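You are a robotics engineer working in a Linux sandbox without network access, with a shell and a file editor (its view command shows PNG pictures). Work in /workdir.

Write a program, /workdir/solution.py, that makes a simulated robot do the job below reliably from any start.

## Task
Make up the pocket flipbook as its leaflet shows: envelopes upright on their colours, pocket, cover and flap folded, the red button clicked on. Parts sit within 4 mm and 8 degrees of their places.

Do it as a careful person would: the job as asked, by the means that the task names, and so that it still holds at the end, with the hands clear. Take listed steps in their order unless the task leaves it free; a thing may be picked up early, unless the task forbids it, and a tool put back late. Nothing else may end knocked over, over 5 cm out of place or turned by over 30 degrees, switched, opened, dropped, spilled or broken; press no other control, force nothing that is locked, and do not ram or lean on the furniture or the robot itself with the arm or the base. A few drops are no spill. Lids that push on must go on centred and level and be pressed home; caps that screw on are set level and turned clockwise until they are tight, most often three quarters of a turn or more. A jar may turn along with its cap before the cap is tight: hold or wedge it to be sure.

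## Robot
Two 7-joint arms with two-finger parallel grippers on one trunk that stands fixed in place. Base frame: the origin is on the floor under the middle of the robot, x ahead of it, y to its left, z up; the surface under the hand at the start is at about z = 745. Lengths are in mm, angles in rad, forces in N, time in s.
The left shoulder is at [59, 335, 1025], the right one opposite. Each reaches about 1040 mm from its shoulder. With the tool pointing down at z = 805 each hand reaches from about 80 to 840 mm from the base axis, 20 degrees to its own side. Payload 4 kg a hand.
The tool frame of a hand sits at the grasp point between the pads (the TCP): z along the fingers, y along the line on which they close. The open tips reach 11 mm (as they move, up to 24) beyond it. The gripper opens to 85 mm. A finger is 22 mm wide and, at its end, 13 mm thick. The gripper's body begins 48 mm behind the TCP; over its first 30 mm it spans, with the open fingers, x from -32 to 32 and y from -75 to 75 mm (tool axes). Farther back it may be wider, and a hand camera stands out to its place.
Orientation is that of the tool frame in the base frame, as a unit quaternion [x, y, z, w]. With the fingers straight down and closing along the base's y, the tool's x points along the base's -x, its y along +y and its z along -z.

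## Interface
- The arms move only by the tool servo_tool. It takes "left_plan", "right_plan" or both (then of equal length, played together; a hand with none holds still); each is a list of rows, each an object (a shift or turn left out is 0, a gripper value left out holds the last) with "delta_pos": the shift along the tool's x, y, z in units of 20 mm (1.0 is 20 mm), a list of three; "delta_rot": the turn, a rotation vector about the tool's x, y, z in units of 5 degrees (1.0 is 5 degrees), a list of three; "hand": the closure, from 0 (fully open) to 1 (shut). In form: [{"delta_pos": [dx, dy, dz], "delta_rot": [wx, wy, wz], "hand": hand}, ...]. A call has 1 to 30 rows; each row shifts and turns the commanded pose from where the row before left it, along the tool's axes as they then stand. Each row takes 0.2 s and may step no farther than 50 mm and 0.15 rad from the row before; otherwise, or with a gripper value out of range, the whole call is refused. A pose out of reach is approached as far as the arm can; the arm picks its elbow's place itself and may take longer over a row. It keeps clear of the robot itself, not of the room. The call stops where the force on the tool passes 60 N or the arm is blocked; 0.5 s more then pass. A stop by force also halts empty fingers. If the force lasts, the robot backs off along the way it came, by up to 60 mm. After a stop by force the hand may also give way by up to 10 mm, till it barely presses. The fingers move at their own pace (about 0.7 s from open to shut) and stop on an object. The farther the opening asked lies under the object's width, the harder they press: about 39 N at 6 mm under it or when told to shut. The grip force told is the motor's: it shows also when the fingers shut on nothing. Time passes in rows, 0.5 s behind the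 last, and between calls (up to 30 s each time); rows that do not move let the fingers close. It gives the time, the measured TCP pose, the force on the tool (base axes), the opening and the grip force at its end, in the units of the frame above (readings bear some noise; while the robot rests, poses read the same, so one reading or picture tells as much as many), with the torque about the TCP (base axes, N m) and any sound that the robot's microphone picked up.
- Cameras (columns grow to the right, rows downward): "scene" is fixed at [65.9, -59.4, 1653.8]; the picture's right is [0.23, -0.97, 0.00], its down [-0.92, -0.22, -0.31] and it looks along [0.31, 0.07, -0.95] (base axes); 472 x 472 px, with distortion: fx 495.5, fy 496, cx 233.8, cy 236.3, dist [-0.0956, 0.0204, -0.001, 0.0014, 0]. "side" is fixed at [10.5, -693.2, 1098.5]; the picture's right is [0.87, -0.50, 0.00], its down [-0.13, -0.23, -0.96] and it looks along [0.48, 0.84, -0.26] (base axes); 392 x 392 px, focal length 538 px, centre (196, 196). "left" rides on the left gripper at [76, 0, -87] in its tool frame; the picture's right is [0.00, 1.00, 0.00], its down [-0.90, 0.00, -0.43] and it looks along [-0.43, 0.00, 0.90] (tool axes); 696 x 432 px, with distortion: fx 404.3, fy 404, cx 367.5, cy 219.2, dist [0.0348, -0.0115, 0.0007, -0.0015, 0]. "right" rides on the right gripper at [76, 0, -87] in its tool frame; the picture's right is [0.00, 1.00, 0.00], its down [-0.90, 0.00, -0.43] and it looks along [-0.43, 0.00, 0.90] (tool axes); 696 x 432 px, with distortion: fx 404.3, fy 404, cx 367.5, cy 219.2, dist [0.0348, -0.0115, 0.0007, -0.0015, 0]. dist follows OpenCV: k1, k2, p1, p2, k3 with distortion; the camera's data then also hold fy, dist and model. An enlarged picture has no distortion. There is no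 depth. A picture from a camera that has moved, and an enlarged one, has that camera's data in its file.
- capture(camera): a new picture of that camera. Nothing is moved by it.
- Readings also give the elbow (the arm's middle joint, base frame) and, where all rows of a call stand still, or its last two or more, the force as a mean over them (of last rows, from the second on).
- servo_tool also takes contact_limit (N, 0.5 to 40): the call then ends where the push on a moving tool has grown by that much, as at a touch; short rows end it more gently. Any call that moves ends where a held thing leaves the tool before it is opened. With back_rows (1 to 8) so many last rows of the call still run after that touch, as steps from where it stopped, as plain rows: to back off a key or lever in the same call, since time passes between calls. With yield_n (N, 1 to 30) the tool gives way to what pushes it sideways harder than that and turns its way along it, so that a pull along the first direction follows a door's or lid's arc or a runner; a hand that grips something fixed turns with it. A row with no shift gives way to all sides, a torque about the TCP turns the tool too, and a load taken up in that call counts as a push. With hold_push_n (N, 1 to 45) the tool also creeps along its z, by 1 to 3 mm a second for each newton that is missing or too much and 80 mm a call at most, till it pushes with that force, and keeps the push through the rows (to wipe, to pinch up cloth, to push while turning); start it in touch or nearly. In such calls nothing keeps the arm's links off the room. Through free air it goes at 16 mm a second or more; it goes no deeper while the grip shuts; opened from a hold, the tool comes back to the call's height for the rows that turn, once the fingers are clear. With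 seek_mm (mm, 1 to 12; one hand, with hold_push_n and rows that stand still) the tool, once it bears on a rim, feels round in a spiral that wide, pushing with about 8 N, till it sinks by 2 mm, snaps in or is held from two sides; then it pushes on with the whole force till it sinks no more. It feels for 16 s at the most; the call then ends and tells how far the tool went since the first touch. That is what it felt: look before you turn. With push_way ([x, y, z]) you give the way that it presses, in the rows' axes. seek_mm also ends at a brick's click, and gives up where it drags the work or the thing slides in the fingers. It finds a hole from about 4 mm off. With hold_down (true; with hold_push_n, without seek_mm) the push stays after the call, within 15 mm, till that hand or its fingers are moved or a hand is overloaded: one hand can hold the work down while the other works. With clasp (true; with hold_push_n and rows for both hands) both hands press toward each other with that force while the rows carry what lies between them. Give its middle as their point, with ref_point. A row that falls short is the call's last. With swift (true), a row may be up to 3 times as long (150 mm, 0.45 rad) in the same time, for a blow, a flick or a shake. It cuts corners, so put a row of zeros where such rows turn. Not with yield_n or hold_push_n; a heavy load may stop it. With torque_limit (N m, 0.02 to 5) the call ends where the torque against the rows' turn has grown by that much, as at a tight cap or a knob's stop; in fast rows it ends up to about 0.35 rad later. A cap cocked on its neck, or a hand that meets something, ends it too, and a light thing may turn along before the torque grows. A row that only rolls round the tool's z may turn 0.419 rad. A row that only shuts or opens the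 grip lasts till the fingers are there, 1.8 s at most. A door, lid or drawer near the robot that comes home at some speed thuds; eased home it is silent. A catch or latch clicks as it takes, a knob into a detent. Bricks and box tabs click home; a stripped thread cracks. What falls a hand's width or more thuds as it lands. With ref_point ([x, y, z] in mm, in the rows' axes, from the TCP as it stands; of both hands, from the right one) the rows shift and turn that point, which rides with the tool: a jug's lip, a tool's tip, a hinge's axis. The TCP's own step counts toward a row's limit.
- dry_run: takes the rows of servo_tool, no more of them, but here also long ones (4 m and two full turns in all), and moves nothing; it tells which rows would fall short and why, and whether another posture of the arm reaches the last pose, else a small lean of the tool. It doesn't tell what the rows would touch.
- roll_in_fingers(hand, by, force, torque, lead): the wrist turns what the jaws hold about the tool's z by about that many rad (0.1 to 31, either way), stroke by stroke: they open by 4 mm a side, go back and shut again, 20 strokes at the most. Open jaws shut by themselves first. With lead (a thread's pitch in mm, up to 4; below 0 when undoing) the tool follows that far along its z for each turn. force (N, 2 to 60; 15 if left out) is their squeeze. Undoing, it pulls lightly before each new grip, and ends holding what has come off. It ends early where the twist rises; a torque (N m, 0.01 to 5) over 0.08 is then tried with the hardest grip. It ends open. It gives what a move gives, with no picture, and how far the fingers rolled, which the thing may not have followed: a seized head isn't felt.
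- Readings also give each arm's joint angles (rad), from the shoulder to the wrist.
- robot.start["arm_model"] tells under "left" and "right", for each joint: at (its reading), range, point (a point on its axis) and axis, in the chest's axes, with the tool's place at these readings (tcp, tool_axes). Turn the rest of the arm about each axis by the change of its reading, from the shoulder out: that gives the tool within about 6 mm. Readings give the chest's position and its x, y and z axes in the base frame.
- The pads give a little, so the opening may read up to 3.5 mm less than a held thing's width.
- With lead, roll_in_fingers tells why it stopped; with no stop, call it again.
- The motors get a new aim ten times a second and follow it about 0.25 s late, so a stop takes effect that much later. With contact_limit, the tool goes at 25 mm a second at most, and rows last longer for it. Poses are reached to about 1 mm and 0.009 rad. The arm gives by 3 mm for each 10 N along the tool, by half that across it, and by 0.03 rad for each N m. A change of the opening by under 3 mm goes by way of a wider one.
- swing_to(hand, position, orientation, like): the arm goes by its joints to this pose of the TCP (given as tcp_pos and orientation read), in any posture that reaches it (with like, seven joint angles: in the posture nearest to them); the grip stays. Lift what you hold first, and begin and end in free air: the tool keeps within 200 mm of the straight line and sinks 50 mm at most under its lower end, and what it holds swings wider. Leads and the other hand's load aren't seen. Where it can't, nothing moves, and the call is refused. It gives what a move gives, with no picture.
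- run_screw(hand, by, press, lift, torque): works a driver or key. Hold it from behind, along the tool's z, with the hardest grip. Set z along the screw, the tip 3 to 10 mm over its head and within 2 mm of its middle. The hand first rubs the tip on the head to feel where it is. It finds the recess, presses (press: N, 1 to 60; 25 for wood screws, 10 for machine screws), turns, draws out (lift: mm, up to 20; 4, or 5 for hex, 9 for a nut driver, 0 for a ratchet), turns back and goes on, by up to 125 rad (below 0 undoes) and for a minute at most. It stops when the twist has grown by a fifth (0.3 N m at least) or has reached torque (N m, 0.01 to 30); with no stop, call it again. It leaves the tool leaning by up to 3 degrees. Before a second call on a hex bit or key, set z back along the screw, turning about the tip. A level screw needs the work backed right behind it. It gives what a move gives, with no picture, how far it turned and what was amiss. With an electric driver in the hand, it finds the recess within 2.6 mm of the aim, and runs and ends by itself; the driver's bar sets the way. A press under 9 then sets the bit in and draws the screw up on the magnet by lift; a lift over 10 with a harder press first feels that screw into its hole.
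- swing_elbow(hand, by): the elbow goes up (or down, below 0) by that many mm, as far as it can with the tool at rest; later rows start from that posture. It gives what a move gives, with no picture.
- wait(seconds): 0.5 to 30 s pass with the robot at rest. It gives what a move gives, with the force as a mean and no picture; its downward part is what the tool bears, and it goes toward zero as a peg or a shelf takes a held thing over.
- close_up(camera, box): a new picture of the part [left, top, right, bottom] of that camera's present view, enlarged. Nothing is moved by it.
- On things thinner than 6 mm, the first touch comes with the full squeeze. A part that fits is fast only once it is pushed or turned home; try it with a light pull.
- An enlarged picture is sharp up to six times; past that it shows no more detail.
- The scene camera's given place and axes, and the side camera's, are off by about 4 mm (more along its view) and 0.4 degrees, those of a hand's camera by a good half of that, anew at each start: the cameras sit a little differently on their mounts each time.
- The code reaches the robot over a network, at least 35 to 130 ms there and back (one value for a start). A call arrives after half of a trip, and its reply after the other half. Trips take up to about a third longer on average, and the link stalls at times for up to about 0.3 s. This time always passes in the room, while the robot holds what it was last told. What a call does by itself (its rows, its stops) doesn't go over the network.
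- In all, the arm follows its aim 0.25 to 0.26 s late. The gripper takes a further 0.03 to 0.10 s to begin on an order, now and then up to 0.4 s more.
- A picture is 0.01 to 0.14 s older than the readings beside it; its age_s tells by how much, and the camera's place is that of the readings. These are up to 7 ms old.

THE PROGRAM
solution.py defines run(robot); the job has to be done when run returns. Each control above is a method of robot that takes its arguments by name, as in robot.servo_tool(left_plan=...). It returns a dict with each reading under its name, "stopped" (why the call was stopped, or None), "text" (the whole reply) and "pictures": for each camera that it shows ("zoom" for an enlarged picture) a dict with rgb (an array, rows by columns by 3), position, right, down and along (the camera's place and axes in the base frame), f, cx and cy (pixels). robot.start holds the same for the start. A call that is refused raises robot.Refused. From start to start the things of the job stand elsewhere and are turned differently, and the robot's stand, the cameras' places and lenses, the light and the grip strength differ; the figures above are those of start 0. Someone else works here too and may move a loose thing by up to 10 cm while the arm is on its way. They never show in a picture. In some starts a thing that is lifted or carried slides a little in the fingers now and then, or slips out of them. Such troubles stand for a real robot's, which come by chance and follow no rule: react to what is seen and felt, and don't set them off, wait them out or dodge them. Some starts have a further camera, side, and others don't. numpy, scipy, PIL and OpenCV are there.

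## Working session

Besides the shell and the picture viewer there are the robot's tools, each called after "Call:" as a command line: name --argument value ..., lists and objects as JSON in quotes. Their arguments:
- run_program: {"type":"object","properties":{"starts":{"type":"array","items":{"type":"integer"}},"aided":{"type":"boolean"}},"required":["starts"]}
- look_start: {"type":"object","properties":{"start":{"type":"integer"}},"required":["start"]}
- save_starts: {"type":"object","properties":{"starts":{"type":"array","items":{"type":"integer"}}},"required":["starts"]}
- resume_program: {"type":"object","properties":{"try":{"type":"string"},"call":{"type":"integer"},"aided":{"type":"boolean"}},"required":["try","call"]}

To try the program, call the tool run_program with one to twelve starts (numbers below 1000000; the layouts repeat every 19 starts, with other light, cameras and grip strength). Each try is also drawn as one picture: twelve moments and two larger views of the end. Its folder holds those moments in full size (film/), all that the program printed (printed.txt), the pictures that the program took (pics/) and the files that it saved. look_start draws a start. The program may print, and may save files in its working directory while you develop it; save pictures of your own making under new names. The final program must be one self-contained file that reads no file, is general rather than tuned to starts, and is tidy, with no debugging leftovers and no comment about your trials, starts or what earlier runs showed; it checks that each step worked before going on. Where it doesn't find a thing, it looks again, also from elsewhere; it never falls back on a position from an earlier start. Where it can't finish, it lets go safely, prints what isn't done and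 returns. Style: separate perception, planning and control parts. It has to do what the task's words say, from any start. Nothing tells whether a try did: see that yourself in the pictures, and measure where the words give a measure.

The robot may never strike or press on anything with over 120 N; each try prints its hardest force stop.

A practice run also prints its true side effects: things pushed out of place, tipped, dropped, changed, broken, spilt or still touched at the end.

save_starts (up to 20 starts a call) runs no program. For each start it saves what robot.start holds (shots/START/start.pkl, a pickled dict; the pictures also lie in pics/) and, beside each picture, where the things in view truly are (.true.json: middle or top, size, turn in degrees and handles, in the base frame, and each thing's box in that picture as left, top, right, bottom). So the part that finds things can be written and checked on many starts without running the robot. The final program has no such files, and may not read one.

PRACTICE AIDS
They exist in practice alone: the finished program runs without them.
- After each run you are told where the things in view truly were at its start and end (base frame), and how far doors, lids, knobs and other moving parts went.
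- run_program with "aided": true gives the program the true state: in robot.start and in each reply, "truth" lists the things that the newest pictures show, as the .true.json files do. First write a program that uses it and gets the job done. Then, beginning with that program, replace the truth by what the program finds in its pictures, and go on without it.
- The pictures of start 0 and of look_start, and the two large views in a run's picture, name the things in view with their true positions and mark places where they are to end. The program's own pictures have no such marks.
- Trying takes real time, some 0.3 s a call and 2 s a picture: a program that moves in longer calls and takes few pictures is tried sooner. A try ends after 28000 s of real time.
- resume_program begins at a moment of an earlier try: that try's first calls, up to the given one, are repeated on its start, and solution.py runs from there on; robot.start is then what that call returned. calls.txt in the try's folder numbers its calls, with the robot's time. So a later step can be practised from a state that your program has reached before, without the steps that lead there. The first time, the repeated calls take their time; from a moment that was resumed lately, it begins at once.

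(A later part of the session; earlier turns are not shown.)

```bash
cd /workdir && cat src/b_w_fit.py src/f_find.py
```

```text
def paleness(red, blue, light):
    return blue - np.abs(red) + 0.2 * light


EDGE_TONES = {"red": lambda red, blue, light: red, "blue": lambda red, blue, light: blue - red,
              "green": lambda red, blue, light: -red, "cream": paleness}


def edges(corners):
    """Points along the sides of a polygon that runs anticlockwise, and the level directions out of it."""
    points, outward = [], []
    for start, end in zip(corners, np.roll(corners, -1, 0)):
        share = np.linspace(0.08, 0.92, int(np.linalg.norm(end - start) / 3))[:, None]
        points.append(start + share * (end - start))
        outward.append(np.tile(unit(np.cross(end - start, UP)), (len(share), 1)))
    return np.vstack(points), np.vstack(outward)


def silhouette(frame, outline, profile, eye):
    """The outline of a low solid as an eye sees it. Its profile lists (inset, height) from the foot up."""
    points, outward = frame.at(outline[0]), outline[1] @ frame.rot.T
    slant = np.sum((points - eye) * outward, 1) / (eye[2] - frame.origin[2])
    inset, height = np.array(profile, float).T
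    edge = (slant[:, None] * height - inset).argmax(1)
    return points - inset[edge, None] * outward + height[edge, None] * UP, outward


def trace(view, points, outward, tone, reach):
    """Where, within `reach` of each point, the tone falls most steeply going outward; and if that is to be trusted."""
    steps = np.arange(-reach - 1, reach + 1.01, 0.2)
    along = np.cross(UP, outward)
    lines = points[:, None] + steps[:, None] * outward[:, None]
    samples = [view.sample(lines + shift * along[:, None]) for shift in (-1, 0, 1)]
    level = np.mean([tone(*values) for values, _ in samples], 0).astype(np.float32)
    fall = -np.gradient(cv2.GaussianBlur(level, (9, 1), 1.6), 0.2, axis=1)
    peak = 5 + fall[:, 5:-5].argmax(1)
    before, top, after = (fall[np.arange(len(peak)), peak + k] for k in (-1, 0, 1))
    found = steps[peak] + 0.1 * np.clip((after - before) / np.maximum(2 * top - before - after, 1e-6), -1, 1)
    seen = np.all([free for _, free in samples], (0, 2))
    return points + found[:, None] * outward, seen, seen & (top > 0.03)


def fit_outline(views, shape, tone, guess, spread):
    """Fit shape(values, view) -> (points, outward) to the edges in the views.

    `spread` tells how far each value may lie from its guess. Gives the values and the share of the outline that fits.
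    """
    guess = values = np.array(guess, float)
    for reach in (5.0, 2.5, 1.2):
        targets, normals, seen = [], [], 0
        for view in views:
            points, outward = shape(values, view)
            found, visible, good = trace(view, points, outward, tone, reach)
            along = np.cross(UP, outward[good])
            pixels = view.project(found[good])
            across = unit(view.project(found[good] + along) - pixels)[:, ::-1] * [1, -1]
            targets.append((view, good, pixels, across / view.scale(found[good])[:, None]))
            normals.append(outward[good, :2])
            seen += max(visible.sum(), 0.4 * len(points))

        def misfit(trial):
            return np.concatenate([np.sum((view.project(shape(trial, view)[0][good]) - pixels) * across, 1)
                                   for view, good, pixels, across in targets])

        values = least_squares(lambda trial: np.r_[misfit(trial), 0.3 * (trial - guess) / spread], values,
                               loss="soft_l1" if reach > 4 else "cauchy", f_scale=0.3, max_nfev=25).x
    fitting = np.vstack(normals)[np.abs(misfit(values)) < 0.6]
    pinned = np.linalg.eigvalsh(fitting.T @ fitting)[0] > 5
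    return values, pinned * len(fitting) / seen


BACK_OUTLINE = edges(corners(2 * COVER.hinge, 2 * POCKET.hinge))
COVER_OUTLINE = edges(corners(COVER.length, 2 * POCKET.hinge))
ENVELOPE_OUTLINE = edges(corners(*ENVELOPE))


def open_book_shape(values, view):
    """The white back and cover of the open book at (x, y, yaw, cover's angle) and, if given, a camera's error."""
    book, angle = Frame(*values[:3]), values[3]
    reach, side, _ = ([COVER.length / 2, 0, 0] + COVER_OUTLINE[0] * [-1, 1, 1]).T
    cover = COVER.point(0, angle, reach[:, None], side[:, None], 0.5)
    points = book.at(np.vstack([BACK_OUTLINE[0] + UP, cover]))
    if len(values) > 4:
        shift, spin = view.corrected(values[4:])
        points = view.position + (points - view.position - shift) @ spin
    return points, np.vstack([BACK_OUTLINE[1], COVER_OUTLINE[1]]) @ book.rot.T


def envelope_shape(values, view):
    return silhouette(Frame(*values), ENVELOPE_OUTLINE, [(0, 0), (0, ENVELOPE_THICK)], view.position)


def button_shape(values, view):
    frame = Frame(values[0], values[1], 0, values[2])
    return silhouette(frame, (BUTTON_RADIUS * CIRCLE, CIRCLE), BUTTON_PROFILE, view.position)


def find_snowflake(view, colour, middle, reach):
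    """The middle of the six-armed snowflake on an envelope of this colour, level with a point and near it; or None."""
    def mean(image, weights):
        return cv2.filter2D(image.astype(np.float32), -1, weights / np.count_nonzero(weights))

    over = Overhead(view, middle, middle[2] - TABLE, reach + 13, 0.5)
    x, y = np.meshgrid(*[np.arange(-24, 25) * over.cell] * 2)
    arms, around, disc = (ring(*radii)(x, y) for radii in ((3.5, 8), (9.3, 12), (0, 12)))
    level = cv2.GaussianBlur(over.red, (0, 0), 0.7)
    sixfold = np.hypot(*(mean(level, arms * wave(6 * np.arctan2(y, x))) for wave in (np.cos, np.sin)))
    scores = sixfold / np.sqrt(np.abs(mean(level ** 2, disc) - mean(level, disc) ** 2) + 0.02 ** 2)
    paper = 1 - sum(map(over.tint, ("red", "blue", "green"))) if colour == "cream" else over.tint(colour)
    scores[(over.distance(middle) > reach) | (mean(paper * over.seen, around) < 0.4)] = 0
    peak = np.unravel_index(scores.argmax(), scores.shape)
    return over.points[peak] if scores[peak] > 0.3 else None


def find_pin(view, near, reach):
    """The tip of the brass pin near a point, or None. The view has to slant, so that the tip stands out."""
    over = Overhead(view, near, PIN[2] - PIN_BALL, reach + 18, 0.15)
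    brass = (cv2.GaussianBlur(over.blue, (0, 0), 1.0) < -0.58) & (over.red < 0.7) & over.seen
    brass = cv2.morphologyEx(brass.astype(np.uint8), cv2.MORPH_CLOSE, np.ones((7, 7)))
    count, labels, stats, _ = cv2.connectedComponentsWithStats(cv2.morphologyEx(brass, cv2.MORPH_OPEN, np.ones((3, 3))))
    sight = unit(near - view.position)
    away = unit(sight * [1, 1, 0])
    tips = []
    for label in range(1, count):
        if 25 < stats[label, cv2.CC_STAT_AREA] * over.cell ** 2 < 300:
            points = over.points[labels == label]
            ahead = points @ away
            tip = points[ahead > ahead.max() - 1.2].mean(0)
            tips.append(tip + away * (ahead.max() - tip @ away + PIN_BALL / sight[2]))
    tips = [tip for tip in tips if np.linalg.norm((tip - near)[:2]) < reach]
    return min(tips, key=lambda tip: np.linalg.norm(tip - near), default=None)


def spot_book(view, near, span, bare=False):
    """The open book, roughly, by its coloured frames; or None."""
    yaws = range(-165, -14, 5)
    book, score = Overhead(view, near, 4, span, 3).match(book_pattern(bare), 150, yaws)
    return book if score > 0.3 else None


def spot_leaflet(view, book):
    """The middle of the leaflet's foot behind the book, or None."""
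    over = Overhead(view, book.at([0, 170, 0]), 0, 420, 3)
    u, v, _ = np.moveaxis(book.local(over.points), -1, 0)
    leaflet, score = over.match(LEAFLET_PATTERN, 245, book.yaw + np.arange(-46, 47, 2),
                                (np.abs(u) > 260) | (v < 55) | (v > 320))
    return leaflet if score > 0.4 else None


def spot(name, view, near, span, leaflet, not_at=()):
    """An envelope or the button, roughly, and rather near a point than far from it; or None."""
    button = name == "button"
    over = Overhead(view, near, BUTTON_HEIGHT / 2 if button else REST_TOP, span, 2 if button else 2.5)
    handicap = over.behind(leaflet) + 0.0008 * np.maximum(over.distance(near) - 200, 0)
    handicap += sum(over.distance(frame.origin) < 40 for frame in not_at)
    frame, score = (over.match(BUTTON_PATTERN, 22, [0], handicap) if button else
                    over.match(envelope_pattern(name), 55, range(-180, 0, 6), handicap))
    return frame if score > (0.45 if button else 0.55) else None


def measure_book(view, guess, cover_angle):
    """The open book and its cover's angle from its white outline, or None."""
    starts = [(guess, cover_angle)]
    if rough := spot_book(view, guess.origin, 250):
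        starts += [(rough, angle) for angle in (4, 16, 30)]
    starts += [(guess.moved(0, v), cover_angle) for v in (-6, 6)]
    best, best_share = None, 0.6
    for book, angle in starts:
        values, share = fit_outline([view], open_book_shape, paleness, [*book.origin[:2], book.yaw, angle],
                                    [10, 10, 5, 4])
        if share > best_share + 0.01:
            best, best_share = (Frame(*values[:3]), values[3]), share
    return best


def shows_pocket_folded(view, book):
    """Whether the pocket's greenish outside lies over the cream envelope."""
    over = Overhead(view, book.origin, 6, 70, 1)
    pocket, paper = (over.red[over.within(book, box(u, v, 36, 8))] for u, v in ((0, -53), (-10, 0)))
    return min(len(pocket), len(paper)) > 30 and np.median(pocket) < np.median(paper) - 0.04


def shows_book_shut(view, book):
    """Whether the dark cover lies on the book, and the pale flap on the cover."""
    over = Overhead(view, book.origin, 10, 80, 1)
    cover, flap = (over.tint("dark")[over.within(book, part)] for part in (box(-25, 0, 24, 100), box(30, 0, 18, 50)))
    return min(len(cover), len(flap)) > 30 and cover.mean() > 0.5 and flap.mean() < 0.3


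def measure_camera(views, guess):
    """The book and a hand camera's correction, from views of the book with the hand turned differently; or None."""
    values, share = fit_outline(views, open_book_shape, paleness, [*guess.origin[:2], guess.yaw, 6] + [0] * 5,
                                [20, 20, 10, 3, 4, 4, 4, 0.3, 0.3])
    return (Frame(*values[:3]), values[4:]) if share > 0.8 and np.abs(values[4:]).max() < 10 else None


def along_sight(view, frame, height):
    """A frame moved along the line of sight to the height at which the thing is known to lie."""
    sight = frame.origin - view.position
    return Frame(*(frame.origin + sight * (height - frame.height) / sight[2])[:2], frame.yaw, height)


def measure_envelope(view, colour, guess):
    """The underside of an envelope that lies level on its rest or on the table, with v toward its snowflake; or None."""
    values, share = fit_outline([view], envelope_shape, EDGE_TONES[colour],
                                [*guess.origin[:2], guess.yaw, REST_TOP - ENVELOPE_THICK], [20, 20, 10, 10])
    if share < 0.55 or not -12 < values[3] < REST_TOP + 8:
        return None
    frame = along_sight(view, Frame(*values), REST_TOP if values[3] > 5 else 0.0)
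    for candidate in (frame, frame.moved(0, 0, 180)):
        if find_snowflake(view, colour, candidate.at(SNOWFLAKE), 3) is not None:
            return candidate
    return None


def outline_contrast(view, envelope):
    """How much of an envelope's outline shows as an edge of any kind, less the share of edges inside it."""
    points, outward = ENVELOPE_OUTLINE
    lines = points[:, None] + np.arange(-7, 1.5, 2)[:, None] * outward[:, None] + ENVELOPE_THICK * UP
    values, seen = view.sample(envelope.at(lines))
    jumps = np.linalg.norm(np.diff(values, axis=2), axis=0)
    jumps = jumps / (jumps + 0.1) * seen.all(1, keepdims=True)
    return jumps[:, -1].mean() - jumps[:, :-1].mean()


def measure_fallen(view, colour, near, ground):
    """The underside of an envelope that may lie aslant on other things, from its snowflake and outline; or None."""
    def lying(yaw, normal, offset):
        sight = snowflake - view.position
        top = snowflake + sight * (offset + ENVELOPE_THICK - normal @ snowflake) / (normal @ sight)
        x, y, z = top - Frame(0, 0, yaw, 0, normal).rot @ SNOWFLAKE
        return Frame(x, y, yaw, z - TABLE, normal)

    def settled(yaw, height, shift, sag):
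        under = ground - sag * (ground[:, 2:] - TABLE) * UP
        return lying(yaw, *resting_plane(lying(yaw, UP, TABLE + height).moved(*shift), under))

    snowflake = find_snowflake(view, colour, np.r_[near[:2], TABLE + 7], 90)
    if snowflake is None:
        return None
    ground = ground[np.linalg.norm(ground - snowflake, axis=1) < 60]
    doubts = [(3, shift, 0) for shift in ((0, 0), (3, 0), (-3, 0), (0, 3), (0, -3))]
    doubts += [(REST_TOP, (0, 0), 0), (3, (0, 0), 0.5)]
    contrast = partial(outline_contrast, view)
    yaw = max((settled(yaw, *doubt) for yaw in range(0, 360, 4) for doubt in doubts), key=contrast).yaw
    envelope = max((settled(yaw + turned, *doubt) for turned in range(-3, 4) for doubt in doubts), key=contrast)
    return envelope if contrast(envelope) > 0.12 else None


def measure_button(view, guess, held=False):
    """The middle of the button's foot, or None. A held button's height is taken as known."""
    values, share = fit_outline([view], button_shape, EDGE_TONES["red"], [*guess.origin[:2], guess.height],
                                [20, 20, 0.01 if held else 6])
    if share < (0.5 if held else 0.65) or abs(values[2] - guess.height) > 30:
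        return None
    return along_sight(view, Frame(*values[:2], 0, values[2]), guess.height)


class Eyes:
    """Takes pictures, with the cameras' errors taken out and the hands masked."""

    def __init__(self, robot, arms):
        self.robot, self.arms = robot, arms
        self.corrections = {camera: np.zeros(5) for camera in (*arms, "scene")}

    def view(self, camera, around=None, radius=30):
        """A new view; enlarged round a point, if one is given."""
        view = self.wrap(camera, self.robot.capture(camera=camera)["pictures"][camera])
        if around is not None:
            pixel, half = view.project(around), radius * view.scale(around) * np.array([1.4, 1])
            part = np.clip([pixel - half, pixel + half], 0, view.size).astype(int)
            if np.all(part[1] - part[0] > 20):
                view = self.wrap(camera, self.robot.close_up(camera=camera, box=part.ravel().tolist())["pictures"]["zoom"])
        return view

    def wrap(self, camera, picture):
        if camera not in self.arms:
            return View(picture, np.eye(3), self.corrections[camera])
        view = View(picture, self.arms[camera].rot, self.corrections[camera])
        for arm in self.arms.values():
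            view.hide(skin((arm.pos, arm.rot), arm.width), 2.5)
        return view


# ======================================================================== the job's steps

class Finder:
    """Moves the cameras to find the things, and keeps where each was last seen."""

    def __init__(self, robot, body, room):
        self.body, self.room, self.eyes = body, room, Eyes(robot, body.arms)
        self.book, self.cover_angle, self.things, self.lifted = None, 5.0, {}, set()

    def slot(self, colour):
        u, v, z = slot(colour, self.cover_angle)
        return self.book.moved(u, v, 0, z)

    def ground(self, colour):
        """Points on top of all that an envelope may lie on or beside."""
        others = [self.book.moved(*slot(other, 0)[:2], 0, CARD_TOP) if other in self.lifted else self.things[other]
                  for other in COLOURS if other != colour]
        blocks = self.room.rests + envelope_blocks(others) + button_blocks(self.things["button"])
        return np.vstack([self.book.at(open_book_top())]
                         + [frame.at(sheet(2 * width, 2 * depth, height)) for frame, width, depth, height in blocks])

    def overviews(self, hands):
        """Views of the whole table: the scene camera's, then those of the free hands from high up."""
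        arms = [self.body.arms[hand] for hand in hands]
        for arm in arms:
            self.body.park(arm)
        yield self.eyes.view("scene")
        for arm in arms:
            for x in (320, 480):
                self.body.travel(arm, [looking_at([x, 190 * arm.model.outward], 180, 315)], FULL_OPEN)
                yield self.eyes.view(arm.name)
            self.body.park(arm)

    def search_book(self, bare=False):
        for view in self.overviews(self.body.arms):
            book = spot_book(view, [450, 0], 400, bare)
            if book:
                self.room.leaflet = spot_leaflet(view, book) or self.room.leaflet
                return book
        raise Failed("the book was not found")

    def guesses(self, name, hands):
        """Where a thing may be: where it was, then wherever something like it shows; no place more than twice."""
        tried = [self.things[name]] if self.things[name] else []
        yield from list(tried)
        for view in self.overviews(hands):
            for _ in range(2):
                refuted = [place for place in tried if sum(place.offset(other)[0] < 30 for other in tried) > 1]
                if thing := spot(name, view, self.book.origin, 400, self.room.leaflet, refuted):
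                    tried.append(thing)
                    yield thing

    def calibrate(self, arm):
        """Find how a hand's camera sits, by looking at the book with the hand turned and leaning."""
        for turned in (0, 30, -30):
            views = []
            for pose in calibration_poses(arm.model.outward, turned):
                with suppress(Failed):
                    self.body.travel(arm, [self.book.pose(pose)], FULL_OPEN)
                    views.append(self.eyes.view(arm.name))
            rough = len(views) > 1 and spot_book(views[-1], self.book.origin, 250)
            found = rough and measure_camera(views, rough)
            if found:
                self.book, self.eyes.corrections[arm.name] = found
                return self.body.park(arm)
            self.book = rough or self.search_book()
        raise Failed(f"the {arm.name} camera does not show the book clearly")

    def survey(self):
        """Calibrate the cameras on the book, and find all the things."""
        self.book = self.search_book(bare=True)
        for arm in self.body.arms.values():
            self.calibrate(arm)
        view = self.eyes.view("scene")
        rough = spot_book(view, self.book.origin, 180, bare=True)
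        if rough and rough.offset(self.book)[0] < 25:
            self.eyes.corrections["scene"][:3] = self.book.origin - rough.origin
            view.position += self.book.origin - rough.origin
        self.room.leaflet = spot_leaflet(view, self.book) or self.room.leaflet
        for name in LABELS:
            self.things[name] = spot(name, view, self.book.origin, 400, self.room.leaflet)
        for name in LABELS:
            self.find(name)
        self.room.furnish(self.book, [self.things[colour] for colour in COLOURS], self.things["button"])

    def see_book(self, view):
        """Measure the open book in a view; True if it shows."""
        found = measure_book(view, self.book, self.cover_angle)
        if found:
            self.book, self.cover_angle = found
        return bool(found)

    def see(self, name, view):
        """Measure an envelope or the button in a view, where it was or else near by; True if it shows."""
        def measure(guess):
            if name == "button":
                return measure_button(view, Frame(*guess.origin[:2], 0))
            if name in self.lifted:
                self.see_book(view)
                return measure_fallen(view, name, guess.origin, self.ground(name))
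            return measure_envelope(view, name, guess)

        found = measure(self.things[name])
        if not found and (rough := spot(name, view, self.things[name].origin, 180, self.room.leaflet)):
            found = measure(rough)
        self.things[name] = found or self.things[name]
        return bool(found)

    def still_there(self, name, view):
        """Whether a view from close by shows the thing where it was measured."""
        thing = self.things[name]
        if name == "button":
            found = measure_button(view, thing)
            return bool(found) and found.offset(thing)[0] < 4
        found = find_snowflake(view, name, thing.at(SNOWFLAKE), 8)
        return found is not None and np.linalg.norm(found - thing.at(SNOWFLAKE)) < 4

    def view_of(self, point, hands, attempt=0):
        """A view from above a point, by the hand that gets there best; from another side at each attempt."""
        holder = self.body.beside(self.body.arms[hands[0]]) if len(hands) == 1 else None
        hand, pose = self.body.planner.look(point, hands, (180, 225, 135, 270, 90)[attempt % 5], holder)
        self.body.travel(self.body.make_way(hand, hands), [pose], FULL_OPEN)
        return self.eyes.view(hand)

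    def views_of_book(self, hands):
        return (self.view_of(self.book.at([-30, 0, 0]), hands, attempt) for attempt in range(3))

    def find_book(self):
        if not any(map(self.see_book, self.views_of_book(HANDS))):
            self.book = self.search_book()
            if not any(map(self.see_book, self.views_of_book(HANDS))):
                raise Failed("the book does not show clearly")

    def find(self, name, hands=HANDS):
        for attempt, guess in enumerate(self.guesses(name, hands)):
            self.things[name] = guess
            if self.see(name, self.view_of(guess.origin, hands, attempt)):
                return
        raise Failed(f"the {LABELS[name]} was not found")
```

```bash
cd /workdir && cat src/d_hand.py src/d_plan.py
```

```text
def box_points(x, y, z, gap):
    grids = [np.linspace(a, b, int(abs(b - a) / gap) + 2) for a, b in (x, y, z)]
    points = np.stack(np.meshgrid(*grids, indexing="ij"), -1)
    shell = np.ones(points.shape[:3], bool)
    shell[1:-1, 1:-1, 1:-1] = False
    return points[shell]


def tube_points(radius, z, gap):
    angles = np.linspace(0, 2 * np.pi, int(2 * np.pi * radius / gap))
    return np.array([[radius * np.cos(a), radius * np.sin(a), k]
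                     for a in angles for k in np.linspace(*z, int(abs(z[1] - z[0]) / gap) + 2)])


@lru_cache(None)
def hand_points(width):
    """Points on the skin of the gripper, its camera and the wrist, in the tool's axes."""
    tip, half = tip_reach(width), width / 2
    finger = np.vstack([
        box_points((-11, 11), (half, half + PAD), (tip - 38, tip), 4),
        box_points((-11, 11), (half + PAD, half + 13), (tip - 38, tip - 6.5), 4),
        box_points((-14.5, 14.5), (half, min(half + 33, 75)), (tip - 61, tip - 33), 7),
        box_points((-19, 19), (0, half / 2 + 17), (-70, tip - 58), 8),
        box_points((-14, 14), (58, 75), (-70, -33), 7),
        box_points((-14, 14), (40, 70), (-95, -70), 8)])
    return np.vstack([
        finger, finger * [1, -1, 1], box_points((-19, 19), (-42, 42), (-100, -50), 10),
        tube_points(38, (-165, -98), 12), tube_points(42, (-260, -165), 14), tube_points(50, (-360, -260), 16),
        box_points((-55, -30), (-18, 18), (-122, -80), 10), box_points((65, 100), (-16, 16), (-118, -82), 9),
        box_points((35, 70), (-6, 6), (-125, -103), 10), box_points((35, 80), (-50, 50), (-163, -135), 12)])


def skin(pose, width):
    return pose[0] + hand_points(round(width)) @ pose[1].T


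def fork(point, axes, width, fold):
    """The pose of open fingers whose outer one, seen from the book, has its inner tip at a point."""
    return point - axes @ [0, np.sign(axes[:, 1] @ fold.out) * width / 2, tip_reach(width)], axes


def behind(fold, axes, strip_angle, angle, reach, side):
    """The pose in which the shut fingers touch a panel's outside."""
    tips = np.array([[x, y, z] for x in (-9, 9) for y, z in ((-5, 24), (5, 24), (-12.5, 17.5), (12.5, 17.5))])
    depth = ((tips @ axes.T - lowest_tip(axes)) @ fold.along(angle + 90)).max()
    return pressing(fold.point(strip_angle, angle, reach, side, -0.5 - depth), axes)


def pinching(strip_angle, angle):
    """The pose in which the fingers pinch the raised cover."""
    return tips_at(COVER.point(strip_angle, angle, 50, COVER_SIDE, 1.6), tool(0, 90 - angle, 180))


def over_button(point, azimuth, lean):
    """The pose that holds the button with its foot at a point; the wrist and its camera lean toward the azimuth."""
    return tips_at(np.asarray(point, float) + 4.8 * UP, tool(azimuth + 90, lean, azimuth))


def over_envelope(roll=0, pitch=0, aside=0):
    """The pose that grips an envelope, in its frame, with the tips just under it; and the opening that it then has."""
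    span, axes = ENVELOPE[roll // 90 % 2], tool(roll, pitch, 90)
    return tips_at(aside * axes[:, 0] - GRIP_DEPTH * UP, axes, span), span


def finger_room(pose, span, play, ground):
    """How far each finger could go under an envelope's underside, standing this wide of it, till it met the ground."""
    x, y, z = ((ground - pose[0]) @ pose[1]).T
    beyond = np.array([-y, y]) - (span + play) / 2
    room = z - tip_reach(span) + GRIP_DEPTH + 6.5 * (beyond > PAD + 1)
    return np.where((np.abs(x) < 12.5) & (beyond > 1) & (beyond < 14), room, 4).min(1).clip(max=4)


def looking_at(point, azimuth, height=135.0):
    """An upright pose above a point, with the camera toward an azimuth."""
    return np.array([*point[:2], TABLE + height]), tool(azimuth + 90)


def parked(model):
    return looking_at([330, 430 * model.outward], 180, 275)


def calibration_poses(outward, turned):
    """Poses over the book, in its frame: the camera on the hand's own side, upright and leaning, and then in front."""
    side = 90 + 95 * outward + turned
    return [(np.array([-30, 0, 135]), tool(side + 90)), backed(tips_at([-30, 0, 0], tool(side + 90, 22, side)), 80),
            (np.array([-30, 0, 135]), tool(5 * outward + turned))]


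def flap_axes(azimuth):
    """The right hand's axes as it lays the flap down and holds it, leaning far out of the button's way."""
    return tool(azimuth + 112, 40, azimuth)


# The hands' axes, places and ways at the book, in its frame. A panel's state is (strip's angle, panel's angle).
POCKET_SIDE, COVER_SIDE, SWEEP_SIDE, FLAP_SIDE, FLAP_HOLD_SIDE = 33.0, 30.0, 36.0, -22.0, -37.0
POCKET_AXES, SWEEP_AXES = tool(75, 32, 0), tool(-8, 32, 160)
BOOK_HOLD = pressing([-4, 35, 4], tool(0, 25, 180))

POCKET_START = pressing([POCKET_SIDE, -119.5, 2.5], tool(75, 12, 0))
POCKET_STAND, POCKET_SWEEP = (
    [pressing(POCKET.point(strip, angle, reach, side) - 13.5 * V, tool(75, lean, 0)) for angle, reach, side, lean in way]
    for strip, way in ((10, ((90, 18, 33, 12), (90, 2, 33, 12))),
                       (90, ((105, 12, 32, 14), (120, 22, 30, 22), (135, 30, 28, 30), (150, 37, 28, 32),
                             (166, 44, 28, 32)))))
POCKET_HOLD = pressing([28, -31, 5], POCKET_AXES)
POCKET_TIP_HOLD = pressing([50, -40, 4], POCKET_AXES)
POCKET_LEAVE = [pressing(point, POCKET_AXES) for point in ([56, -42, 6], [66, -42, 16], [72, -35, 18], [72, 20, 18])]
FLAP_HOLD = pressing([72, 20, 1], POCKET_AXES)

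COVER_CREASE = fork(np.array([-141, COVER_SIDE, 0]), tool(0, 8, 180), 64, COVER)
COVER_RETURN, COVER_RAISE = (
    [fork(COVER.point(0, angle, reach, COVER_SIDE), tool(0, 25, 180), 50, COVER) for angle, reach in way]
    for way in (((55, 102), (30, 100), (6, 92)), ((10, 72), (25, 66), (40, 62), (52, 58))))
COVER_FORK = COVER_RETURN[-1]
COVER_RAISE.append(pinching(10, 86))
SPINE_BEND = [pinching(*state) for state in ((30, 94), (55, 99), (80, 100), (98, 100), (52, 98))]
COVER_ROUND, COVER_SWEEP, COVER_LAND = (
    [behind(COVER, SWEEP_AXES, *state, SWEEP_SIDE) for state in way] for way in (
        ((50, 80, 103), (50, 55, 100), (50, 52, 66), (50, 70, 54), (55, 90, 52)),
        ((62, 105, 52), (66, 115, 50), (72, 125, 48), (78, 135, 45), (84, 145, 41), (88, 152, 39), (92, 158, 37),
         (94, 162, 37)),
        ((95, 167, 37), (95, 175, 37), (95, 187, 37))))
COVER_HOLD = pressing([-6, SWEEP_SIDE, 10], SWEEP_AXES)

PIN_LOOKS = [tips_at([u, v, 80], tool(roll, 20, 0)) for u, v, roll in ((65, -12, 75), (60, -35, 50), (80, -12, 75))]
FLAP_CREASE = fork(np.array([95.5, FLAP_SIDE, 0]), tool(0, 8, 0), 24, FLAP)
FLAP_FORK, *FLAP_RAISE = (
    fork(np.asarray(point, float), tool(0, 25, 0), 36, FLAP) for point in
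    [[96, FLAP_SIDE, 8], [90, FLAP_SIDE, 6]] + [FLAP.point(*state, FLAP_SIDE) for state in (
        (0, 14, 24), (4, 32, 18), (10, 48, 13), (25, 68, 12), (45, 88, 12), (65, 108, 13), (85, 125, 14),
        (98, 140, 14.5))])
FLAP_AZIMUTHS = (-90, -105, -120)

GRIP_PLAY, GRIP_DEPTH, BUTTON_LEAN = 9.0, 2.5, 17.0
BUTTON_WIDTH = 2 * BUTTON_RADIUS
ENVELOPE_GRIPS = [*product((0, 180), (0, 7, -7, -14), [0]), *product((90, 270), [0], [0]),
                  *product(range(0, 360, 90), [0], (-11, 11))]
PROBES = [np.zeros(3)] + [radius * heading(angle + 12 * radius) for radius in (2.2, 4) for angle in range(0, 360, 60)]


def flap_sweep(azimuth):
    return [pressing(point, flap_axes(azimuth)) for point in ([80, FLAP_HOLD_SIDE, 22], [21, FLAP_HOLD_SIDE, 13])]


def flap_landing(azimuth):
    return [behind(FLAP, flap_axes(azimuth), *state, FLAP_HOLD_SIDE) for state in (
        (50, 80, 14), (62, 100, 15), (75, 120, 16), (86, 140, 18), (93, 152, 20), (95, 160, 21), (94, 170, 21),
        (92, 185, 21))]


def button_press(azimuth):
    """The left hand's pose with the button home, while the right one holds the flap leaning toward the azimuth."""
    return over_button([*PIN[:2], BUTTON_SEAT], azimuth + 195, BUTTON_LEAN)


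def stations(azimuth):
    """The runs of poses that the folding takes, as (hand, opening, poses)."""
    return [("left", 0, [BOOK_HOLD, COVER_HOLD]), ("left", 64, [COVER_CREASE]), ("left", 50, [COVER_FORK]),
            ("right", 0, [POCKET_START, POCKET_HOLD, FLAP_HOLD]), ("right", 30, [FLAP_CREASE, FLAP_FORK]),
            ("right", 0, flap_sweep(azimuth)), ("left", 18, [button_press(azimuth)])]


def thinned(points, gap):
    return points[np.unique(np.round(points / gap), axis=0, return_index=True)[1]]


@lru_cache(None)
def working_space(azimuth):
    """Points of the space that the hands take up during the folding, in the book's frame."""
    points = np.vstack([skin(pose, width) for _, width, poses in stations(azimuth) for pose in poses])
    low = points[:, 2] < 30
    return np.vstack([thinned(points[low], 3), thinned(points[~low & (points[:, 2] < LEAFLET_HEIGHT)], 14)])


def open_book_blocks(book):
    """The open book as blocks: (frame of the middle, half width, half depth, height)."""
    return [(book.moved(-46, 0), 89, 60, 10), (book.moved(65, 0), 23, 45, 14), (book.moved(27, -80), 11, 19, 13),
            (book.moved(0, -69), 39, 9, 6), (book.moved(*PIN[:2]), 5, 5, PIN[2])]


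def closed_book_blocks(book):
    return [(book, 45, 62, PIN[2])]


def button_blocks(button):
    return [(button, BUTTON_RADIUS, BUTTON_RADIUS, BUTTON_HEIGHT)]


def envelope_blocks(envelopes):
    return [(Frame(*envelope.origin[:2], envelope.yaw), ENVELOPE[0] / 2, ENVELOPE[1] / 2, envelope.height + ENVELOPE_THICK)
            for envelope in envelopes]


def block_gap(points, blocks):
    gaps = [np.linalg.norm(np.maximum(beyond, 0), axis=1) + np.minimum(beyond.max(1), 0)
            for frame, *size in blocks for beyond in [np.abs(frame.local(points)) - size]]
    return min((gap.min() for gap in gaps), default=np.inf)


def footprint(blocks):
    return np.vstack([frame.at(edges(corners(2 * width, 2 * depth))[0][::3]) for frame, width, depth, _ in blocks])


def shortfall(gap, wanted):
    return max(0.0, wanted - gap)


class Room:
    """What stands round the book: the rests, the leaflet, and a kit of tall parts left of the left rest."""

    def __init__(self):
        self.leaflet, self.rests, self.kit, self.table = None, [], [], None

    def furnish(self, book, envelopes, button):
        leaflet = self.leaflet
        self.rests = [(Frame(*e.origin[:2], e.yaw), 26, 40, REST_TOP) for e in envelopes if e.height == REST_TOP]
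        known = [footprint(open_book_blocks(book) + button_blocks(button) + self.rests)]
        left = [frame.origin for frame, *_ in self.rests if book.local(frame.origin)[0] < -40]
        if left:
            self.kit = [(Frame(*np.mean(left, 0)[:2], (leaflet or book).yaw).moved(-260, 50), 200, 220, 120)]
        if leaflet:
            known.append(leaflet.at([[-LEAFLET_WIDTH / 2, 0, 0], [LEAFLET_WIDTH / 2, 0, 0]]))
        self.table = ConvexHull(np.vstack(known)[:, :2]).equations

    def gap(self, points, more=()):
        gap = block_gap(points, [*self.rests, *more])
        if self.leaflet:
            u, v, z = self.leaflet.local(points).T
            cos, sin, _ = heading(LEAFLET_LEAN)
            beyond = [np.abs(u) - LEAFLET_WIDTH / 2, z * sin - v * cos, z - LEAFLET_HEIGHT, v - 200]
            gap = min(gap, np.max(beyond, 0).min() - LEAFLET_DOUBT)
        return gap

    def overhang(self, points):
        """How far points lie outside the part of the table that is known from the things on it."""
        return max(0.0, (np.atleast_2d(points)[:, :2] @ self.table[:, :2].T + self.table[:, 2]).max())


class Planner:
    """Chooses places, grips and routes."""

    def __init__(self, models, room):
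        self.models, self.room = models, room
        self.balked = []

    def book_cost(self, book, azimuth):
        strain = sum(self.models[hand].strain([book.pose(pose) for pose in poses])
                     for hand, _, poses in stations(azimuth))
        return (strain + 2 * shortfall(self.room.gap(book.at(working_space(azimuth))), 7)
                + 2 * shortfall(self.room.gap(footprint(open_book_blocks(book)) + 6 * UP), 3)
                + 0.5 * self.room.overhang(book.at([[-145, 30, 0], [100, -22, 0], [-43, -60, 0], [43, -60, 0]])))

    def book_place(self, book):
        """Where near its place the book leaves both hands room and reach, and the flap hand's lean for it."""
        def cost(move):
            u, v, yaw, azimuth = move
            if np.hypot(u, v) > 38 or abs(yaw) > 22 or azimuth not in FLAP_AZIMUTHS:
                return np.inf
            return (self.book_cost(book.moved(u, v, yaw), azimuth) + 0.02 * np.hypot(u, v) + 0.06 * abs(yaw)
                    - 0.02 * azimuth)

        cost = lru_cache(None)(cost)
        best = (0, 0, 0, FLAP_AZIMUTHS[1])
        for size in (12, 6, 3):
            steps = [np.array([size * u, size * v, 0, 0]) for u in (-1, 0, 1) for v in (-1, 0, 1)]
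            steps += [sign * np.array(step) for sign in (1, -1) for step in ([0, 0, size // 3 * 2, 0], [0, 0, 0, 15])]
            while (better := min((tuple(best + step) for step in steps), key=cost)) != best \
                    and cost(better) < cost(best):
                best = better
        stay = min(((0, 0, 0, azimuth) for azimuth in FLAP_AZIMUTHS), key=cost)
        if cost(stay) < cost(best) + 2:
            best = stay
        return book.moved(*best[:3]), int(best[3])

    def slide_grip(self, book, goal):
        """The hand, and its pose in the book's frame, that can drag the book to a goal."""
        def cost(choice):
            hand, grip = choice
            poses = [frame.pose(grip) for frame in (book, goal)]
            return (self.models[hand].strain([raised(poses[0], 80), *poses])
                    + sum(shortfall(self.room.gap(skin(pose, FULL_OPEN)[::5]), 10) for pose in poses))

        return min(product(HANDS, [tips_at([-5, 0, CARD_TOP], tool(roll), FULL_OPEN) for roll in (-90, 90)]), key=cost)

    def balks(self, pose):
        """How many grips like this one have failed."""
        return sum(np.linalg.norm(position - pose[0]) < 8 and angle_between(axes, pose[1]) < 0.5
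                   for position, axes in self.balked)

    def envelope_grip(self, envelope, target, ground, clinging):
        """The hand, its pose in the envelope's frame, and its span, that suit both the envelope and its place.

        An envelope that may cling to a patch is rather taken across its depth, as it can then be peeled off.
        """
        def rooms(grip, span):
            return (finger_room(envelope.pose(grip), span, play, ground) for play in (GRIP_PLAY, 0))

        def cost(choice):
            hand, (roll, pitch, aside) = choice
            model, (grip, span) = self.models[hand], over_envelope(roll, pitch, aside)
            pick, place = envelope.pose(grip), target.pose(grip)
            opened, closed = rooms(grip, span)
            room = min(*opened, *closed)
            return (model.strain([raised(pick, 75), pick, place]) - 0.004 * model.outward * pick[0][1]
                    + 2 * (roll != 0) + 0.3 * abs(pitch) + 0.1 * abs(aside) + 6 * self.balks(pick)
                    + 2 * shortfall(room, 2) + 10 * shortfall(room, -0.5) + 8 * shortfall(min(closed - opened), -0.5)
                    + 5 * shortfall(finger_room(place, span, 0, ground).min(), -4)
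                    + 8 * (clinging and span == ENVELOPE[0])
                    + shortfall(self.room.gap(skin(pick, span + GRIP_PLAY)[::5] + 15 * UP), 3))

        ground = np.vstack([ground, Frame(*envelope.origin[:2], 0).at(sheet(120, 120, 0))])
        hand, style = min(product(self.models, ENVELOPE_GRIPS), key=cost)
        grip, span = over_envelope(*style)
        return hand, backed(grip, np.clip(GRIP_DEPTH - np.min([*rooms(grip, span)]), 0, GRIP_DEPTH)), span

    def look(self, point, hands, side, other=None):
        """A hand and a pose from which it sees a point well, rather with the camera toward an azimuth than not."""
        def cost(choice):
            hand, azimuth, lean = choice
            pose = view_pose(azimuth, lean)
            crowd = shortfall(other.query(skin(pose, 60)[::5])[0].min(), 25) if other else 0
            model = self.models[hand]
            return (model.strain([pose]) + 0.02 * abs(wrap(azimuth - side)) + 0.2 * lean + 2 * crowd
                    + 2 * shortfall(self.room.gap(skin(pose, 60)[::5]), 20) - 0.004 * model.outward * point[1])

        def view_pose(azimuth, lean):
            return backed(tips_at([*point[:2], TABLE], tool(azimuth + 90, lean, azimuth)), 125)

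        hand, azimuth, lean = min(product(hands, range(45, 316, 45), (0, 20)), key=cost)
        return hand, view_pose(azimuth, lean)

    def button_grip(self, hands, places, lean, blocks, other=None, then=None):
        """(cost, hand, azimuth) of the best grip on the button at each of `places` in turn."""
        def cost(hand, azimuth):
            poses = [over_button(place.origin, azimuth, lean) for place in places]
            points = np.vstack([skin(pose, BUTTON_WIDTH + GRIP_PLAY) for pose in poses])
            total = self.models[hand].strain(poses + [then] if then else poses)
            total -= 0.003 * self.models[hand].outward * places[0].origin[1] * (len(hands) - 1)
            total += 2 * shortfall(self.room.gap(points, blocks + self.room.kit), 5)
            total += 6 * self.balks(poses[0])
            if other:
                total += 2 * shortfall(other.query(points[::3], distance_upper_bound=30)[0].min(), 20)
            return total + 0.3 * angle_between(poses[0][1], then[1] if then else tool(270))

        return min((cost(hand, azimuth), hand, azimuth) for hand in hands for azimuth in range(0, 360, 15))

    def button_place(self, button, book, goal, azimuth):
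        """Where the button is out of the folding's way and in the left hand's reach at the end; None if it is so now."""
        right = self.models["right"]
        sweep = [goal.pose(pose) for pose in flap_sweep(azimuth)]
        posture = right.posture(*sweep[-1], right.best_swivel(sweep)[0])
        holder = cKDTree(skin(sweep[-1], 0) if posture is None else right.body(posture, 0))
        hands, press = goal.at(working_space(azimuth)), goal.pose(button_press(azimuth))

        def crowding(place, margin):
            point = place.at([[0, 0, 5]])
            return 2 * (shortfall(block_gap(hands, button_blocks(place)), 8)
                        + shortfall(self.room.gap(point, open_book_blocks(book) + open_book_blocks(goal)), margin))

        def reach(place):
            return self.button_grip(["left"], [place], BUTTON_LEAN, closed_book_blocks(goal), holder, press)[0]

        best, best_cost = None, crowding(button, 13) + reach(button) - 3 + shortfall(60, goal.local(button.origin)[0])
        spots = [goal.moved(u, v) for u in range(-190, -9, 15) for v in (85, 100, 115, -85, -100, -115)]
        for place in sorted(spots, key=lambda spot: np.linalg.norm(spot.origin - goal.at([-80, 90, 0]))):
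            cost = crowding(place, 22) + 2 * self.room.overhang(place.origin)
            if best_cost > 1 and cost < best_cost and (cost := cost + reach(place)) < best_cost:
                best, best_cost = Frame(*place.origin[:2], 0), cost
        return best

    def swivels(self, hand, joints, poses, other):
        """The few swivels of the elbow that suit a run of poses best, coming from these joint angles."""
        model, costs = self.models[hand], {}
        for swivel in range(-20, 81, 10):
            ease = model.ease_along(poses, swivel)
            if ease > -0.2:
                postures = [model.posture(*pose, swivel) for pose in poses]
                forearm = np.vstack([model.forearm(posture) for posture in postures])
                gap = min(self.room.gap(forearm, self.room.kit), other.query(forearm, distance_upper_bound=40)[0].min())
                costs[swivel] = (60 * shortfall(ease, 0.4) + shortfall(gap, 30) + 0.04 * abs(swivel - 30)
                                 + 2 * np.abs(postures[0] - joints).max())
        return sorted(costs, key=costs.get)[:3]

    def routes(self, hand, joints, width, poses, other):
        """Ways through the air to the first of the poses, as lists of (pose, posture), the safest first."""
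        model = self.models[hand]

        def clearances(postures):
            points = np.vstack([model.body(posture, width)[::4] for posture in postures])
            return np.array([self.room.gap(points), block_gap(points, self.room.kit), points[:, 2].min() - TABLE - PIN[2],
                             other.query(points, distance_upper_bound=30)[0].min()])

        off, tight = model.refined(joints, backed(model.forward(joints)[:2], 80)), []
        for swivel in self.swivels(hand, joints, poses, other):
            goal, over, park = (model.reaching(pose, swivel) for pose in (poses[0], raised(poses[0], 90), parked(model)))
            aside = [np.r_[park[:4], wrist[4:]] for wrist in (joints, goal)]
            ends = clearances([joints, goal])
            for via in ([], [over], [off], [off, over], [off, *aside, over], [*aside, over], aside):
                if all(model.ease(posture) > -0.2 for posture in via):
                    way = [(model.forward(posture)[:2], posture) for posture in via] + [(poses[0], goal)]
                    gaps = clearances(np.vstack([np.linspace(a, b, int(np.abs(b - a).max() / 0.15) + 3)
                                                 for a, b in zip([joints, *via], [*via, goal])]))
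                    lack = np.max(np.minimum(ends - 2, 15) - gaps)
                    if lack <= 0:
                        yield way
                    elif np.all(gaps > np.minimum(ends - 6, 0)):
                        tight.append((lack, way))
        yield from (way for _, way in sorted(tight, key=lambda item: item[0]))
```

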